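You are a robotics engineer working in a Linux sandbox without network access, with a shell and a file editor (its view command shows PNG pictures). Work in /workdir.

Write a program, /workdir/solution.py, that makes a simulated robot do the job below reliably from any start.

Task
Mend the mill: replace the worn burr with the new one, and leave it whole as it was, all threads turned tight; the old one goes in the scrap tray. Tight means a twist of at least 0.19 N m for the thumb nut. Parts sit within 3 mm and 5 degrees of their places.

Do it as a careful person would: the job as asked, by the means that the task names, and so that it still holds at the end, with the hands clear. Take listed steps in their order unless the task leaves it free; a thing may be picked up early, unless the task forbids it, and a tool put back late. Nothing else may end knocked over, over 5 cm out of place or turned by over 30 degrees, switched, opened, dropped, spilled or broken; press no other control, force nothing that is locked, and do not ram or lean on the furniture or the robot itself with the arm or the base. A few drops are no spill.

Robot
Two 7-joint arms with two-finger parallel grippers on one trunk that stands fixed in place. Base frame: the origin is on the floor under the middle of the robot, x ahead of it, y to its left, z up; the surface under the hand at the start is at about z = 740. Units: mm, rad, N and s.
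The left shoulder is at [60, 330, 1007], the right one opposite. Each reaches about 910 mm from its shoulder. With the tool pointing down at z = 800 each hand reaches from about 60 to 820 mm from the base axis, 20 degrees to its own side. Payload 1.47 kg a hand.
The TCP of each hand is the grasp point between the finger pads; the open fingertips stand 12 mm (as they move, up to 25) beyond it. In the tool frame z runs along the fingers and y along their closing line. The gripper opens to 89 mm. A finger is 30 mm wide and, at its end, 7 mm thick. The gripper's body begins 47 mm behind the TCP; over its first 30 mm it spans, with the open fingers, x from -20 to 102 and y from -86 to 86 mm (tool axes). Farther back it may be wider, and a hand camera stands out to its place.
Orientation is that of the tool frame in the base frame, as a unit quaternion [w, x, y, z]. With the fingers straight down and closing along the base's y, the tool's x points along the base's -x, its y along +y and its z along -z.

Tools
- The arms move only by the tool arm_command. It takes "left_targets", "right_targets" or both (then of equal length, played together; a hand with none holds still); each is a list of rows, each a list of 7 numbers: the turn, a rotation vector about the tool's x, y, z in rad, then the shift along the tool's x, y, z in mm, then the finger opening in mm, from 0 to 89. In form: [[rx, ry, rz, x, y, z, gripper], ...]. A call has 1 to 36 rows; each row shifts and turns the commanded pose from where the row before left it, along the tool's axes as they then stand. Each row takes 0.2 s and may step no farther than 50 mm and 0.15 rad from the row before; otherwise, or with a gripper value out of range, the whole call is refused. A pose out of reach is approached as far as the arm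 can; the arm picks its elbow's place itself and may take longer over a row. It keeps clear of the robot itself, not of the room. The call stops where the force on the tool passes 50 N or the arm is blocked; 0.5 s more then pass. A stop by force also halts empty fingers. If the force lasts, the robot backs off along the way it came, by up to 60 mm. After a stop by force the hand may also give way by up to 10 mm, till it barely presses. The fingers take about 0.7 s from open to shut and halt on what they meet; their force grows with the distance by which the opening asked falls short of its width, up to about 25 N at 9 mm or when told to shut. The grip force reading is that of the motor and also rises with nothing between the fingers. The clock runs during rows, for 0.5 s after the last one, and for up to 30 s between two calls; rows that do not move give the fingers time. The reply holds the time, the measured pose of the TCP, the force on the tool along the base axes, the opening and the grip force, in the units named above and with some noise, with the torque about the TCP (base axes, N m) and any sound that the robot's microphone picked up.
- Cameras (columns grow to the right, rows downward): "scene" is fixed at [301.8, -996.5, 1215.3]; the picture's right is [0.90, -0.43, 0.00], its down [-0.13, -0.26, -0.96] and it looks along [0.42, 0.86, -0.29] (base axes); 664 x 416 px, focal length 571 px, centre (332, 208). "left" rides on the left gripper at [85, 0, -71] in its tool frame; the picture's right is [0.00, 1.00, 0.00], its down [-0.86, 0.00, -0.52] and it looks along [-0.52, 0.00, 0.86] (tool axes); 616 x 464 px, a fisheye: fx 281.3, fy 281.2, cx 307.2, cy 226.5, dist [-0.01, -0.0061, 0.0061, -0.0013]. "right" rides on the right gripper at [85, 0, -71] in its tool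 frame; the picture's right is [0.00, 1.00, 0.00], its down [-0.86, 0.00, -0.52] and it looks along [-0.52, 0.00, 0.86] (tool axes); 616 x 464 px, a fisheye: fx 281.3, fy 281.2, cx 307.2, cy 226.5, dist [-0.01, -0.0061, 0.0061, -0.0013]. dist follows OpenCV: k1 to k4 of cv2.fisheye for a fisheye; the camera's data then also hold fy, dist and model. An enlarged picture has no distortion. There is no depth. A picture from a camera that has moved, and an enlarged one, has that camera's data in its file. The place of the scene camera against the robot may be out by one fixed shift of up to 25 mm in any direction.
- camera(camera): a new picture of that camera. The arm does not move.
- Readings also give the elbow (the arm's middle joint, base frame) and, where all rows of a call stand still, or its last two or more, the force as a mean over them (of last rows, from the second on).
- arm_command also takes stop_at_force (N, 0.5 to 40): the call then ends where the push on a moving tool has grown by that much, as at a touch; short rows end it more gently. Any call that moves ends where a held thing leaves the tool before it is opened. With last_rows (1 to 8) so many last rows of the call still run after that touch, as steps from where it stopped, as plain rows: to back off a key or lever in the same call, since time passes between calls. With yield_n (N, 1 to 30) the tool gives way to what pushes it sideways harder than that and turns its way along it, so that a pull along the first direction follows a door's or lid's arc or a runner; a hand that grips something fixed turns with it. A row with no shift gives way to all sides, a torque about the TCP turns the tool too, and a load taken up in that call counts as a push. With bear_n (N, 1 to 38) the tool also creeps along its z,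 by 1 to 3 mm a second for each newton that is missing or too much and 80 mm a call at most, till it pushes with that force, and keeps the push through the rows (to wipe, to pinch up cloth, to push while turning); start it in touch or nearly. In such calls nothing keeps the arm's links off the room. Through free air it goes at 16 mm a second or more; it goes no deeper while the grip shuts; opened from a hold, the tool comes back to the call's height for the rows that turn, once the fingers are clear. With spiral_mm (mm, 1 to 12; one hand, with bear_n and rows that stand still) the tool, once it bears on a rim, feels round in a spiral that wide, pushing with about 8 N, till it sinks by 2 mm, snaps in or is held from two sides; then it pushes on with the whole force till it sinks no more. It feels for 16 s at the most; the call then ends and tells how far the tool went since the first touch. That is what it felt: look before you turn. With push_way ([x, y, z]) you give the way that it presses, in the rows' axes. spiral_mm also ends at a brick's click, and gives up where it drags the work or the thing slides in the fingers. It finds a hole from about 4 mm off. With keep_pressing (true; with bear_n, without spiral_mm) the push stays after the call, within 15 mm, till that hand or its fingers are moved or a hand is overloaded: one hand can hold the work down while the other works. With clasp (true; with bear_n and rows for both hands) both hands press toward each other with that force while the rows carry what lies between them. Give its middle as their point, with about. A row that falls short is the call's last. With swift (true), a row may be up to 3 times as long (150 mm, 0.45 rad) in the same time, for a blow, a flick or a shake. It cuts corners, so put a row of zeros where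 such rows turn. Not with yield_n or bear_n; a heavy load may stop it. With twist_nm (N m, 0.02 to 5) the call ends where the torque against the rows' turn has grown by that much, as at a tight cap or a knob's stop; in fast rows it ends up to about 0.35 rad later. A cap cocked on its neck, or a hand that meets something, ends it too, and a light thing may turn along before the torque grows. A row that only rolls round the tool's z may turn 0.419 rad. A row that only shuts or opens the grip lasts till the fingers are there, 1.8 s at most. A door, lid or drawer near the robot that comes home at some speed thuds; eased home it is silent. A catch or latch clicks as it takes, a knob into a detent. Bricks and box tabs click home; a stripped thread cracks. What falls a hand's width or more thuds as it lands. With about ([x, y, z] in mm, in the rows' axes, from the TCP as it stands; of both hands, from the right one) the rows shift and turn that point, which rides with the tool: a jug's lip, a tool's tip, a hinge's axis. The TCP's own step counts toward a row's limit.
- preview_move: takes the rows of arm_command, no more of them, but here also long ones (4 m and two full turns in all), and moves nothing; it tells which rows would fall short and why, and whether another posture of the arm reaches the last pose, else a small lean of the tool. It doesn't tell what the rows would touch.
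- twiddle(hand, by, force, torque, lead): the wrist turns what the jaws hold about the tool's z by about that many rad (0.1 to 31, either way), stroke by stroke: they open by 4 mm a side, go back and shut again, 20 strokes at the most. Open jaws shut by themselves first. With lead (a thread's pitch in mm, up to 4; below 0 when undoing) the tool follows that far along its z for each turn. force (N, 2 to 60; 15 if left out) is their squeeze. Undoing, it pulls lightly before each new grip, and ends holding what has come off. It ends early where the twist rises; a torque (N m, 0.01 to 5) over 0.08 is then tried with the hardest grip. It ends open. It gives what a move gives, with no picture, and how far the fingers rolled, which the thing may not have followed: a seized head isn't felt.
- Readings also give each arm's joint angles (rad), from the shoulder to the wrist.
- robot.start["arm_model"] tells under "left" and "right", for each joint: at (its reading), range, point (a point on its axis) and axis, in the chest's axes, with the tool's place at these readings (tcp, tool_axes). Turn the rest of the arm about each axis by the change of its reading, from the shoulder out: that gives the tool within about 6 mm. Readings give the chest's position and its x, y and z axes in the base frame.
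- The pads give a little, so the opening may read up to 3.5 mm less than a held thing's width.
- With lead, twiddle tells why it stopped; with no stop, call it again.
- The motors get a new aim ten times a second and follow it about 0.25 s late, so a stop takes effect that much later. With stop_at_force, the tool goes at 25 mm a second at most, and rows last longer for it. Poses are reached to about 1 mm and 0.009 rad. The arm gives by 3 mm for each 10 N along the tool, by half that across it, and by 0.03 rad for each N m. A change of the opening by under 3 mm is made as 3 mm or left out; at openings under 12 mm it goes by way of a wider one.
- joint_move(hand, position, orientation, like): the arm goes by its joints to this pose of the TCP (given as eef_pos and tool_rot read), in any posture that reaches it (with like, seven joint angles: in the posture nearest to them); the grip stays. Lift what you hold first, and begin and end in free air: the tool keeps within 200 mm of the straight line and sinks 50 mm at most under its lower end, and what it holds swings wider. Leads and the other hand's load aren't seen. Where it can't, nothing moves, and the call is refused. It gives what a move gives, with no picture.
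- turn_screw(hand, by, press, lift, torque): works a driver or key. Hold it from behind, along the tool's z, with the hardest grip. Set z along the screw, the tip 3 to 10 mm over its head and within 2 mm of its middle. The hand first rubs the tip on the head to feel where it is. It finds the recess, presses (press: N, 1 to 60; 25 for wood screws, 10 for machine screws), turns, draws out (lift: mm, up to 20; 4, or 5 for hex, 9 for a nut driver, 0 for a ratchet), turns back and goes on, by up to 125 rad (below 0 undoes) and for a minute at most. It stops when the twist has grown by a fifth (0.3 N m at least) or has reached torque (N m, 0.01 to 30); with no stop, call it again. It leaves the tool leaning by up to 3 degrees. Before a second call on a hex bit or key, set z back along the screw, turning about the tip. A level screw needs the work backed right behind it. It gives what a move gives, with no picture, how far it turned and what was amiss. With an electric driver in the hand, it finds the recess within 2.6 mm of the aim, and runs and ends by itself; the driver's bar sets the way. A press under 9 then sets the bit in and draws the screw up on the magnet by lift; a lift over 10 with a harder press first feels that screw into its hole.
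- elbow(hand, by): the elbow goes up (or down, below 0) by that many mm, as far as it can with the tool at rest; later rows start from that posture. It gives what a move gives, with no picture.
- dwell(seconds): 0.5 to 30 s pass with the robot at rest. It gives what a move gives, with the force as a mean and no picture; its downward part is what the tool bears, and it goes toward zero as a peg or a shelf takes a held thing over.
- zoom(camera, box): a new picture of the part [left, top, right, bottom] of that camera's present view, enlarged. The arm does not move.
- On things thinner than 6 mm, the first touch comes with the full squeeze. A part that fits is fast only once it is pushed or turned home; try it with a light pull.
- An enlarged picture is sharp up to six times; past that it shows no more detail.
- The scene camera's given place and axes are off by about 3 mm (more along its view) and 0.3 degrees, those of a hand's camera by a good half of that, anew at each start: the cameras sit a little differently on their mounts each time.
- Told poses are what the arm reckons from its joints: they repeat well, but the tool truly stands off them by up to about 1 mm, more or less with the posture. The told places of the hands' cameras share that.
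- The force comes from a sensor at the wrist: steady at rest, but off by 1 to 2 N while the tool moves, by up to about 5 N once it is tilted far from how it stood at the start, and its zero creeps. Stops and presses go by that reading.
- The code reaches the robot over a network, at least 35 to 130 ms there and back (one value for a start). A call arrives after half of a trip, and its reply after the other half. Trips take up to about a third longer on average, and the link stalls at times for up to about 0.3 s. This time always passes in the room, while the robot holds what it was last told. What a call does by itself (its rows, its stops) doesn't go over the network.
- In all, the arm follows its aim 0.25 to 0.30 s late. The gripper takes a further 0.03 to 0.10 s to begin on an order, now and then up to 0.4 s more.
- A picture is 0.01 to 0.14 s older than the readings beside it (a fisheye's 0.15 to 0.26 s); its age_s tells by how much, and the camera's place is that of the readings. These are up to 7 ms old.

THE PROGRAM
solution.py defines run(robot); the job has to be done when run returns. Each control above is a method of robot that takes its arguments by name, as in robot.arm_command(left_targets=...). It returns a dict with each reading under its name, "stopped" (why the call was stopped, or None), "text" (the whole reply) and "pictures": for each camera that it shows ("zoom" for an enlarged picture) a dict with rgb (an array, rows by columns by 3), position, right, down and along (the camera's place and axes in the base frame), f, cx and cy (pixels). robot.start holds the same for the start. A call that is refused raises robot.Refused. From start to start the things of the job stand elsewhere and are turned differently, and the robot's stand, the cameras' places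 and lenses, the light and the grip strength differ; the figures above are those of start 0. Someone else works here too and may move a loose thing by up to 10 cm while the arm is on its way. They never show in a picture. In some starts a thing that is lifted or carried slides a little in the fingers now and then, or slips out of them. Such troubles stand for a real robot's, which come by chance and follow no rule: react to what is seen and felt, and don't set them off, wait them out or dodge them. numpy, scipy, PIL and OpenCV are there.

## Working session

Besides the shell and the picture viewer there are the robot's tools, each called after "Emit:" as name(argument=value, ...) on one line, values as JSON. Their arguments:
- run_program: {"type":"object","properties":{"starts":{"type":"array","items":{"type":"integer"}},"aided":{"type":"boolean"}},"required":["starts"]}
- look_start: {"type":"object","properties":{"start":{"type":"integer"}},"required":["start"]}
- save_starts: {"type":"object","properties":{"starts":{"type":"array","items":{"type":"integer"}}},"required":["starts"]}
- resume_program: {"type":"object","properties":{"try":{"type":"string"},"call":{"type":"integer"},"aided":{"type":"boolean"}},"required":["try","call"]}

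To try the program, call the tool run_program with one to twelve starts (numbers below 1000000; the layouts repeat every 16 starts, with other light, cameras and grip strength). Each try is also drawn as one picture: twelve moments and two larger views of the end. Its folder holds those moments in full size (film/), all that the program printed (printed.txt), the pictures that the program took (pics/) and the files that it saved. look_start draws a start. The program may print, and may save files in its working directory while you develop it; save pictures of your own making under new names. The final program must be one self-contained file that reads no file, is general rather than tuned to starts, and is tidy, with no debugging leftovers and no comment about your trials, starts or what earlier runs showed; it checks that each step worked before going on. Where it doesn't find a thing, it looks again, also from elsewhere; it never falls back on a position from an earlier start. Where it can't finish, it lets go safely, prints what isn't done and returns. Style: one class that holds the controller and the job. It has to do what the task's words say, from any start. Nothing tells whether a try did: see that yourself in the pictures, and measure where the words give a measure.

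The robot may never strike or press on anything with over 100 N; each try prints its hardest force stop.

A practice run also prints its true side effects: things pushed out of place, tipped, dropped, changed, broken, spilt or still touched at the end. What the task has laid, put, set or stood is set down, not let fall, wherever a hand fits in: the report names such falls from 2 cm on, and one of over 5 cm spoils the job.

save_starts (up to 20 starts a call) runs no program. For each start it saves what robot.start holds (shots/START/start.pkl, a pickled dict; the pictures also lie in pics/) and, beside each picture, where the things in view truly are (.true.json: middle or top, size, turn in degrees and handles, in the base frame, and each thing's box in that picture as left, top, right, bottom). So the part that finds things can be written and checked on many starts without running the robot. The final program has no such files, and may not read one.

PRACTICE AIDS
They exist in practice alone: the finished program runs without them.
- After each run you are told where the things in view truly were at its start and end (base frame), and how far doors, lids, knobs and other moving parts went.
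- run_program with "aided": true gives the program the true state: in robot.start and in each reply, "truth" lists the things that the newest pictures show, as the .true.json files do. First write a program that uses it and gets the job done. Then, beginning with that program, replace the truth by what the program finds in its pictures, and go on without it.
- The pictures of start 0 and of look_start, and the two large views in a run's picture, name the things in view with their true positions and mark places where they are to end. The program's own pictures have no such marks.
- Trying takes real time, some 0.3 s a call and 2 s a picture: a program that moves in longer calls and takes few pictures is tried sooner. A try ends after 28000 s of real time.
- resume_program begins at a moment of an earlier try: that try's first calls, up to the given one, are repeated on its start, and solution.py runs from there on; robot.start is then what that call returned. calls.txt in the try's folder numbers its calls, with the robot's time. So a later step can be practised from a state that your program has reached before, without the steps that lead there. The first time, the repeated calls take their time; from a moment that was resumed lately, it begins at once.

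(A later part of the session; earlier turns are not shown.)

```bash
cd /workdir && sed -n 420,700p src/job.py; cat dev/hook.py; cat dev/lay.py; cat dev/ed.py
```

```text
        place = self.at[name]
        self.approach(name, hand, close_in=False)
        seen = self.find(name, place, 12)
        if seen is None:
            self.at[name] = standing(place[:2, 3], TABLE, yaw_of(place))
            self.doubted.append(place)
            raise LookupError(f'the {name} is not where it was')
        if on_mill(seen) and name != 'hopper':
            height = seen[2, 3] if abs((seen - place)[2, 3]) > 4 else place[2, 3]
            seen = standing(self.at['mill'][:2, 3], height, yaw_of(seen))
        self.at[name] = seen
        tool = self.approach(name, hand, close_in=True)
        if name == 'thumb nut' and on_mill(seen):
            self.unscrew()
        self.grip(0)
        self.load, self.hold = name, inverse(seen) @ tool
        self.check_load()
        self.lift()

    def lift(self):
        """Draws the load straight up, off the spindle or a little off the table."""
        place = self.load_pose()
        rise = ABOVE_MILL - place[2, 3] if apart(place, self.at['mill']) < 10 else 15
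        free = self.move(raised(self.aim[self.hand], rise), 5, stop_at_force=25)
        self.check_load()
        if not free:
            raise LookupError(f'the {self.load} did not lift freely')

    def line_up(self, goal, clear):
        """Brings the load this far above its goal and corrects for its seat in the fingers, if that shows."""
        lean = lean_of(self.hold)
        self.travel(raised(self.nearest_to(goal), clear) @ self.hold)
        shown = self.inspect_hold()
        if abs(wrapped(lean_of(self.hold) - lean)) > 0.4:
            raise LookupError(f'the {self.load} has swung round in the fingers')
        self.move(raised(self.nearest_to(goal), clear) @ self.hold, 10)
        return shown

    def lower(self, goal, force):
        """Lowers the load straight down till it touches; gives the height that is then left to its goal."""
        lowest = (self.nearest_to(goal) @ self.hold)[2, 3]
        self.move(at_height(self.aim[self.hand], lowest - 4), 4, stop_at_force=force)
        self.check_load()
        return self.pose()[2, 3] - lowest

    def release(self, goal):
        """Opens, backs off along the fingers and gives the pose in which the part is then seen."""
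        name, self.load = self.load, None
        self.at[name] = goal
        self.grip(self.part.gap)
        self.move(self.aim[self.hand] @ BACK, 12)
        seen = self.find(name, goal)
        if seen is None:
            raise LookupError(f'the {name} is not where it was put')
        self.at[name] = seen
        if tipped(seen):
            raise LookupError(f'the {name} does not stand upright yet')
        return seen

    def set_down(self, goal, clear):
        self.line_up(goal, clear)
        if self.lower(goal, 3) > 12:
            self.bare &= norm((GRID - goal[:3, 3])[..., :2], axis=-1) > 40
            raise LookupError(f'something is in the way under the {self.load}')
        return self.release(goal)

    def recover(self):
        """Leaves the hand empty and in free air after a step has gone wrong."""
        self.upset = True
        for _ in range(3):
            try:
                self.check_load()
                if self.load:
                    self.lift()
                    self.use(self.hand)
                    self.park()
            except LookupError as trouble:
                print(f'Setting down: {trouble}.')
        if self.load:
            self.move(at_height(self.aim[self.hand], TABLE + 10), 5, stop_at_force=4)
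            self.at[self.load], self.load = standing(self.load_pose()[:2, 3], TABLE), None
        if self.opening[self.hand] == 0:
            self.grip(min(89, self.reply[self.hand + '_opening'] + 20))
        if self.pose()[2, 3] < ABOVE_MILL + 30:
            self.move(self.aim[self.hand] @ BACK, 5, stop_at_force=10)

    # The job

    def park(self):
        """Stands the load on a free spot near the mill, which both hands reach if the other one needs it next."""
        name, hand, part = self.load, self.hand, self.part
        hands = list(SIDE) if name == 'worn burr' or hand == 'left' else [hand]
        posts, fingers, body = self.posts(strange=True), hand_shape(part.gap), part_shape(part)
        leaning = abs(lean_of(self.hold)) > 0.4

        def distance(goal):
            far = [norm(from_shoulder(other, goal)[:2]) for other in hands]
            return apart(goal, self.at['mill']) + 10 * max(0, max(far) - 620) + 10 * max(0, 400 - min(far))

        def cost(goal):
            place = self.nearest_to(goal)
            return (distance(goal) + max(strain(hand, place @ self.hold @ step) for step in (np.eye(4), BACK))
                    + 10 * max(0, (130 if leaning else 70) - room(place, body, posts))
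                    + 30 * max(0, 25 - room(place @ self.hold, fingers, posts)))

        def headings(cell):
            """A leaning hand leans across its arm, which keeps the wrist bent."""
            across_arm = bearing(hand, frame(cell)) + np.array([-1, 1]) * np.pi / 2
            return across_arm if leaning else [SIDE[hand] * part.heading]

        cells = GRID[::5, ::5][self.bare[::5, ::5]]
        goals = [self.facing(cell, TABLE, heading) for cell in cells for heading in headings(cell)]
        goals = sorted(sorted(goals, key=distance)[:500], key=cost)[:30]
        reached = (goal for goal in goals if self.reaches(hand, self.nearest_to(goal) @ self.hold))
        self.set_down(next(reached, goals[0]), 25)

    def scrap(self):
        """Stands the load in the middle of the tray."""
        for _ in range(4):
            goal = self.facing(self.at['scrap tray'][:2, 3], TABLE + 4, SIDE[self.hand] * np.pi / 2)
            self.travel(raised(goal, 60) @ self.hold)
            tray = self.find_tray()
            if tray is None:
                raise LookupError('the scrap tray is not where it was')
            self.at['scrap tray'] = tray
            if apart(tray, goal) < 15:
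                break
        seen, tray = self.set_down(goal, 60), self.find_tray()
        if tray is not None:
            self.at['scrap tray'] = tray
        if not self.in_tray(seen):
            raise LookupError('the worn burr is not in the tray')

    def fit(self):
        """Lowers the load over the spindle on to its seat. Where it catches, it is lifted and then felt in."""
        name, seat = self.load, self.seat_for(self.load, self.hold)
        goal = raised(seat, THREAD_START * (name == 'thumb nut'))
        if not self.line_up(goal, ABOVE_MILL - goal[2, 3]):
            raise LookupError(f'the {name} does not show clearly in the fingers')
        left = self.lower(goal, 5)
        for feel in (False, True, False, True):
            if left < 1.6:
                break
            if feel:
                self.follow([np.eye(4)] * 3, bear_n=8, spiral_mm=3, push_way=(-self.pose()[2, :3]).tolist())
            else:
                self.trim()
                self.move(raised(goal, left + 6) @ self.hold, 3)
            left = self.lower(goal, 5)
        if left > 2.5:
            raise LookupError(f'the {name} stays {left:.0f} mm above its seat')
        if name == 'thumb nut':
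            self.screw_on()
            self.tighten()
        off = inverse(seat) @ self.release(seat)
        if norm(off[:3, 3]) > 2.7 or name == 'crank' and abs(yaw_of(off)) > 0.05:
            raise LookupError(f'the {name} is not on its seat')

    def unscrew(self):
        """Turns the nut off stroke by stroke, till it follows a light pull."""
        lead = PITCH * STROKE / np.pi
        needed = (THREAD_START + (self.seat('thumb nut') - self.at['thumb nut'])[2, 3]) / lead
        for stroke in range(1, 20):
            self.roll(-2 * STROKE, 0, -0.7 * lead)
            here = self.aim[self.hand]
            if stroke >= needed:
                if self.move(raised(here, 8), 1.2, stop_at_force=9):
                    return
                self.move(here)
            self.roll(2 * STROKE, 36, -0.3 * lead * (stroke < needed))
            if stroke >= needed:
                self.move(raised(self.aim[self.hand], -0.7 * lead))
        raise RuntimeError('the thumb nut does not come off')

    def screw_on(self):
        """Starts the nut about its own axis, then runs it down stroke by stroke till the twist rises."""
        lead, upright = PITCH * STROKE / np.pi, grip_on(PARTS['thumb nut'])
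        lowest = (self.seat('thumb nut') @ upright)[2, 3]
        turn = inverse(self.hold) @ frame((0, 0, -0.14 * PITCH / (2 * np.pi)), (0, 0, -0.14)) @ self.hold
        self.follow([turn] * int((twist_of(self.hand, self.aim[self.hand]) + STROKE) / 0.14), twist_nm=0.15)
        self.hold = upright
        for stroke in range(1, 16):
            self.roll(-2 * STROKE, 36)
            self.trim()
            self.move(self.over_mill(lowest + max(0, THREAD_START - stroke * lead) + 0.5, STROKE))
            if not self.roll(2 * STROKE, 0, 0.5, twist_nm=0.15):
                return
            self.check_load()
        raise LookupError('the thumb nut does not take the thread')

    def tighten(self):
        """Turns the nut on slowly, reading the twist, till that is well past what is asked."""
        start = self.over_mill((self.seat('thumb nut') @ self.hold)[2, 3], 1.0)
        for _ in range(5):
            self.grip(36)
            self.move(start)
            self.trim()
            self.move(start)
            zero, peak = self.reply[self.hand + '_wrist_torque'][2], 0.0
            self.grip(0)
            for _ in range(20):
                self.follow([frame(turn=(0, 0, 0.03))] * 2 + [np.eye(4)] * 2)
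                twist = self.reply[self.hand + '_wrist_torque'][2] - zero
                peak = max(peak, twist)
                if twist >= 0.28 or peak >= 0.23 and twist < peak - 0.03:
                    return
        raise RuntimeError('the thumb nut does not get tight')

    def survey(self):
        """Finds the tray, the mill and the new burr before anything is taken apart."""
        for self.hand in SIDE:
            self.unfold()
            self.map_table()
        self.locate('scrap tray', standing((520, 330), TABLE), 'left')
        self.locate('mill', standing((600, -50), TABLE), 'right')
        self.measure_mill()
        self.at.update({name: self.seat(name) for name in STACK})
        self.locate('new burr', frame((0, -150, 0)) @ self.at['mill'], 'right')

    def shift(self, name, put):
        """Takes a part and puts it somewhere; starts over when it slips, is moved or doesn't fit.

        A part that has fallen over, or beyond the reach of the hand that needs it, is first stood on a free spot.
        """
        hand = 'left' if put == self.scrap else 'right'
        self.upset, self.missed, self.doubted, self.handed = False, [], [], 0
        for _ in range(15):
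            try:
                if put == self.scrap and self.upset:
                    self.locate('scrap tray', self.at['scrap tray'], hand)
                if not on_mill(self.at[name]):
                    self.locate(name, self.at[name], hand)
                if put == self.scrap and self.in_tray(self.at[name]):
                    return
                if not on_mill(self.at[name]) and self.cramped(name):
                    self.draw_out(name)
                    self.locate(name, self.at[name], hand)
                self.take(name, hand)
                step = put if self.hand == hand and abs(lean_of(self.hold)) < 0.6 else self.park
                step()
                if step == put:
                    return
                self.handed += self.hand != hand
            except LookupError as trouble:
                print(f'Trying again: {trouble}.')
                self.recover()
        raise RuntimeError(f'the {name} could not be moved')

    def mend(self):
        off = [(f'take off the {name}', name, self.park) for name in STACK[::-1]]
        on = [(f'fit the {name}', name, self.fit) for name in ('new burr', *STACK[1:])]
        steps = off + [('put the worn burr in the scrap tray', 'worn burr', self.scrap)] + on
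        try:
            self.survey()
            for _ in range(2):
                while steps:
                    self.shift(*steps[0][1:])
                    steps.pop(0)
                if abs(wrapped(self.crank_yaw(self.at['mill']) - yaw_of(self.at['mill']))) < 0.07:
                    break
                steps = off[:2] + on[-2:]
            else:
                raise RuntimeError('the crank does not point as it did')
            print('The mill is mended.')
        except (LookupError, RuntimeError, self.robot.Refused) as trouble:
            print(f'Stopped: {trouble}. Not done: {", ".join(step[0] for step in steps) or "the last check"}.')
        self.withdraw()

    def withdraw(self):
        """Lets go of what is still held and takes the hand clear."""
        try:
            self.recover()
            self.travel(self.home())
        except (LookupError, RuntimeError, self.robot.Refused) as trouble:
            print(f'Not home: {trouble}.')


def run(robot):
    MillMender(robot).mend()


# ---- dev hook ----
import pickle as _pk, sys as _sys, traceback as _tb
np.set_printoptions(precision=1, suppress=True, linewidth=220)
_TN = {'crank': 'mill crank', 'crank arm': 'mill crank', 'hopper': 'brass hopper', 'scrap tray': 'scrap'}
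class _D: T = {}; k = 0; m = None; rel = None; n = 0
import builtins as _b
_f = open('log.txt', 'w')
def print(*a):
    _b.print(*a, file=_f, flush=True)
    if not str(a[0]).strip()[:1].isdigit() or (len(a) > 1 and a[1] in ('MOVED',)): _b.print(*[str(x)[:200] for x in a])
def _t(): return '%6.1f' % _D.m.reply['clock']
def _true(name):
    t = _D.T.get(_TN.get(name, name))
    if t is None: return None
    if 'centre' not in t: return np.array(t['top']), t
    c = np.array([*t['centre'][:2], t['foot_top_z'][0]]); a = np.radians(t['yaw'])
    if name.startswith('crank'): c[:2] -= 43 * np.array([np.cos(a), np.sin(a)])
    return c, t
def _vs(name, pose):
    r = _true(name)
    if r is not None and (r[1].get('tilt') or 0) > 15:
        return ' cerr %s tilt %s' % (carried(pose, {'crank': (43, 0, 19), 'thumb nut': (0, 0, 8.5), 'hopper': (0, 0, 30)}.get(name, (0, 0, 23))) - r[1]['centre'], r[1]['tilt'])
    return '' if r is None else ' err %s yaw %s tilt %s' % (pose[:3, 3] - r[0], r[1]['yaw'], r[1].get('tilt'))
def _state(m):
    d, h = m.reply, m.hand
    return '%s p %s ln %.0f tw %.2f F %s T %s o %.1f q %s' % (h[0], np.array(d[h + '_eef_pos']), np.degrees(lean_of(m.pose())), twist_of(h, m.pose()), np.array(d[h + '_force']), d[h + '_wrist_torque'][2], d[h + '_opening'], np.array(d[h + '_joint angles']))
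def _note(m, d):
    for t in d.get('truth', []):
        o = _D.T.get(t['name']); c = np.array(t.get('centre', t.get('top')))
        if o and _TN.get(m.load, m.load) != t['name'] and t['name'] != 'corner post' and norm(c - o.get('centre', o.get('top'))) > 9:
            print(_t(), 'MOVED', t['name'], o.get('centre', o.get('top')), '->', c, t['yaw'], t.get('tilt'))
        _D.T[t['name']] = t
    if m.load and _TN.get(m.load, m.load) in _D.T:
        t = _D.T[_TN.get(m.load, m.load)]; rel = carried(inverse(m.pose()), t['centre'])
        if _D.rel is not None and m.opening[m.hand] == 0 and (norm(rel - _D.rel[0]) > 3.5 or abs(t['tilt'] - _D.rel[1]) > 8): print(_t(), 'SLID', m.load, _D.rel[0], rel, 'tilt', t['tilt'], t['centre'], _state(m)); _D.rel = None
        if _D.rel is None: _D.rel = (rel, t['tilt'])
    else: _D.rel = None
_call = MillMender.call
def call(m, control, **a):
    _D.m = m; _flush(); _call(m, control, **a); d = m.reply; _note(m, d); _D.n += 1
    for l in d['text'].split('\n'):
        if 'heard' in l or 'out of reach' in l or 'short' in l or 'spiral' in l or 'first touch' in l: print(_t(), 'TEXT', l[:260])
    if d['stopped'] and 'as much as was asked' not in d['stopped'] and 'amount asked' not in d['stopped']: print(_t(), 'STOP', d['stopped'][:130], _state(m))
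MillMender.call = call
_fit = fit_part
class _Q: view = None; fits = []
def _flush():
    if not _Q.fits: return
    who, name, pose, span, p, s, view, T = _Q.fits[-1] if _Q.fits[-1][0] != 'inspect_hold' else max(_Q.fits, key=lambda f: f[5])
    d = inverse(pose) @ p; _D.k += 1; tl = lambda q: np.degrees(np.arccos(np.clip(q[2, 2], -1, 1)))
    alt = ''
    if len(_Q.fits) > 1:
        by = {}
        for f in _Q.fits: k = int(round(tl(f[2]) / 10) * 10); by[k] = max(by.get(k, -1), f[5])
        alt = ' alt ' + ' '.join('%d:%.2f' % kv for kv in sorted(by.items()))
    print(_t(), '   %02d %s %s span %d score %.2f at %s tilt %.0f d %s %s%s%s' % (_D.k, who, name, span[0], s, p[:3, 3], tl(p), d[:3, 3], np.degrees(turn_of(d)), _vs(name, p), alt))
    _pk.dump(dict(view, rgb=cv2.imencode('.jpg', view['rgb'], [1, 95])[1], truth=T, name=name, guess=_Q.fits[0][2], span=span, found=p, score=s), open('%02d_%s_%s.pkl' % (_D.k, who, name.replace(' ', '')), 'wb'))
    _Q.fits = []
def fit_part(view, part, pose, span, axes=None):
    p, s = _fit(view, part, pose, span, axes); name = ([n for n in PARTS if PARTS[n] is part] + ['hopper'])[0]
    f = _sys._getframe(1)
    while f.f_code.co_name in ('fit_at_rest', '<listcomp>'): f = f.f_back
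    if view is not _Q.view: _flush()
    _Q.view = view; _Q.fits.append((f.f_code.co_name, name, pose, span, p, s, view, dict(_D.T)))
    return p, s
def _wrap(name, after):
    f = getattr(MillMender, name)
    def g(m, *a, **k):
        r = f(m, *a, **k); _flush(); after(m, r, *a); return r
    setattr(MillMender, name, g)
_wrap('measure_mill', lambda m, r: print(_t(), 'CAL', m.lens['right'][:3, 3], turn_of(m.lens['right']) * 1000, 'mill %.2f %.2f' % tuple(m.at['mill'][:2, 3]), 'yaw %.1f' % np.degrees(yaw_of(m.at['mill']))))
_wrap('plan_grip', lambda m, r, n, h: print(_t(), 'PLAN', n, r[0], 'heading %.0f lean %.0f twist %.2f rel %.0f' % (np.degrees(heading_of(r[1])), np.degrees(lean_of(r[1])), twist_of(*r), np.degrees(lean_of(inverse(m.at[n]) @ r[1])))))
_wrap('unfold', lambda m, r: print(_t(), 'UNFOLD', _state(m)))
_wrap('take', lambda m, r, n, h: print(_t(), 'TOOK', n, _state(m)))
_wrap('lower', lambda m, r, g, *a: print(_t(), 'LOWER', m.load, g[:3, 3], 'left %.1f' % r, 'stop' if m.reply['stopped'] else 'NOSTOP', _state(m), _vs(m.load, g)))
_wrap('find_tray', lambda m, r: print(_t(), '   tray', None if r is None else (r[:3, 3], _vs('scrap tray', r))))
_wrap('screw_on', lambda m, r: print(_t(), 'ON', _state(m)))
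_wrap('tighten', lambda m, r: print(_t(), 'TIGHT', _state(m), m.reply['right_grasp_force']))
def _end(m, r):
    print(_t(), 'END calls', _D.n, {n: (t.get('centre'), t['yaw'], t.get('tilt')) for n, t in _D.T.items() if 'centre' in t})
    cv2.imwrite('bare.png', np.uint8(m.bare[::-1, ::-1]) * 255)
_wrap('mend', _end)
_wrap('could_lie', lambda m, r, n, p: (lambda k: (not r and _sys._getframe(3).f_code.co_name == 'find') and print(_t(), '   could_lie', n, p[:2, 3], r, k))((m.bare & (norm(GRID[..., :2] - p[:2, 3], axis=-1) < 50)).sum()))
_wrap('reaches', lambda m, r, h, t: r or print(_t(), '   PREVIEW no', h, t[:3, 3], 'lean %.0f' % np.degrees(lean_of(t))))
_rec = MillMender.recover
def recover(m):
    _flush(); print(_t(), 'RECOVER', _state(m)); _rec(m)
MillMender.recover = recover
_wrap('draw_out', lambda m, r, n: print(_t(), 'DRAWN', n, m.at[n][:3, 3], _state(m)))


# ---- dev: repeated drops of one part ----
def run(robot):
    m = MillMender(robot); _D.m = m
    m.survey()
    rng = np.random.default_rng(int(abs(robot.start['right_eef_pos'][0] * 977 + robot.start['left_eef_pos'][1] * 131) * 10) + SEED)
    def drop():
        name = m.load; posts = m.posts(strange=True); fingers = hand_shape(70)
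        for _ in range(300):
            a = rng.uniform(0, 2 * np.pi); xy = m.at['mill'][:2, 3] + circle(rng.uniform(85, 150), 0, a)[:2]
            goal = m.facing(xy, TABLE + rng.uniform(50, 110), -PARTS[name].heading + rng.uniform(-1, 1))
            tool = frame(goal[:3, 3], circle(np.radians(rng.uniform(50, 65)), 0, rng.uniform(0, 6.3))) @ frame(-goal[:3, 3]) @ goal @ m.hold
            if strain('right', tool) < 1 and room(tool, fingers, posts) > 20 and placed(tool, fingers)[:, 2].min() > TABLE + 45 and m.reaches('right', tool): break
        m.travel(tool)
        m.grip(70); m.call('dwell', seconds=2); m.load = None; m.at[name] = standing(xy, TABLE)
        m.move(at_height(m.aim['right'], ABOVE_MILL + 70))
        print('DROPPED', name, _true(name)[1]['centre'], _true(name)[1]['yaw'], _true(name)[1]['tilt'], 'mill', m.at['mill'][:2, 3])
    try:
        for name in FIRST: m.shift(name, m.park)
        for k in range(N): m.shift(NAMES[k % len(NAMES)], drop)
        for name in NAMES: m.shift(name, m.park)
        print('All done.')
    except RuntimeError as e: print('FAILED', e)
    m.withdraw(); _end(m, None)
class Ed:
    def __init__(s,f): s.f=f; s.s=open(f).read()
    def __call__(s,a,b,n=1):
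        assert s.s.count(a)==n,(s.s.count(a),a)
        s.s=s.s.replace(a,b); open(s.f,'w').write(s.s)
H=Ed('/workdir/src/head.py'); J=Ed('/workdir/src/job.py')
```

```bash
cd /workdir; ls runs | tail -50; ls dev
```

```text
031_start52
031_start53
031_start54
031_start55
031_start56
031_start57
031_start58
031_start59
031_start60
031_start61
032_start43
033_start43
034_start59
035_start43
035_start52
035_start59
035_start62
035_start63
035_start64
035_start65
035_start66
035_start67
035_start68
035_start69
035_start70
036_start59
037_start0
037_start1
037_start10
037_start11
037_start2
037_start3
037_start4
037_start5
037_start6
037_start7
037_start8
037_start9
038_start10
038_start11
038_start12
038_start13
038_start14
038_start15
038_start3
038_start4
038_start5
038_start6
038_start7
038_start8
a1.py
base.py
cal.pkl
crop.py
dr.py
ds.py
e.py
e1.py
e2.py
e3.py
e4.py
e5.py
e6.py
e7.py
e8.py
ed.py
falls.py
hook.py
inject.py
lay.py
leans.py
lying.pkl
m1.py
m2.py
m3.py
m4.py
m5.py
m6.py
m7.py
mont.py
prof1.py
prof2.py
rect.py
res.py
slips.py
sum.sh
supp.pkl
t1.py
t10.py
t11.py
t12.py
t13.py
t14.py
t15.py
t16.py
t17.py
t18.py
t2.py
t20.pkl
t20.py
t3.py
t4.py
t5.py
t6.py
t7.py
t8.py
t9.py
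v0.py
```

```bash
cd /workdir && python -c "
import cv2, numpy as np
ims=[cv2.resize(cv2.imread('runs/%s/bare.png'%r),None,fx=1.5,fy=1.5,interpolation=0) for r in ['035_start62','035_start63','035_start64','035_start65','035_start66','035_start67']]
ims=[cv2.copyMakeBorder(i,3,3,3,3,cv2.BORDER_CONSTANT,value=(0,0,255)) for i in ims]
cv2.imwrite('pics/s1.png',np.vstack([np.hstack(ims[:3]),np.hstack(ims[3:])]))
"; grep -n -A12 "MOVED.*card" runs/038_start7/log.txt | cut -c1-220 | head -20; grep -n -B22 "MOVED.*card" runs/038_start7/log.txt | cut -c1-220 | head -40; tail -12 runs/038_start14/log.txt | cut -c1-260
```

```text
 734.1 RECOVER l p [ 489.9  317.2 1018.2] ln 16 tw -0.85 F [-0.1  0.9  0.8] T -0.02 o 40.8 q [ 2.2 -1.2 -1.1  1.8  2.  -1.7 -3.1]
 734.9 TEXT left hand out of reach, approached as far as the arm can: row 1 (row 1: joint 6, 7 at its end (1 is at the shoulder); short by 14.0 mm and 0.105 rad)
Trying again: the left hand was stopped on its way.
 734.9 RECOVER l p [ 489.3  316.3 1018.1] ln 16 tw -0.86 F [0.4 1.  0.7] T -0.03 o 40.8 q [ 2.2 -1.2 -1.1  1.8  2.  -1.7 -3.1]
 735.7 TEXT left hand out of reach, approached as far as the arm can: row 1 (row 1: joint 6, 7 at its end (1 is at the shoulder); short by 14.0 mm and 0.105 rad)
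Trying again: the left hand was stopped on its way.
 735.7 RECOVER l p [ 488.4  316.8 1017.9] ln 16 tw -0.86 F [0.6 0.8 0.6] T -0.04 o 40.8 q [ 2.2 -1.2 -1.1  1.8  2.  -1.7 -3.1]
FAILED the new burr could not be moved
 735.7 RECOVER l p [ 488.4  316.8 1017.9] ln 16 tw -0.86 F [0.6 0.8 0.6] T -0.04 o 40.8 q [ 2.2 -1.2 -1.1  1.8  2.  -1.7 -3.1]
 736.6 TEXT left hand out of reach, approached as far as the arm can: row 1 (row 1: joint 6, 7 at its end (1 is at the shoulder); short by 14.0 mm and 0.105 rad)
Not home: the left hand was stopped on its way.
 736.6 END calls 297 {'new burr': ([522.0, 141.0, 763.0], 62.0, 0), 'brass hopper': ([400.0, 176.0, 770.0], -93.0, 0), 'mill crank': ([484.0, -89.0, 759.0], -99.0, 0), 'thumb nut': ([472.0, 104.0, 748.0], -7.0, 0), 'worn burr': ([598.0, -61.0, 763.0], 162.0, 0
```

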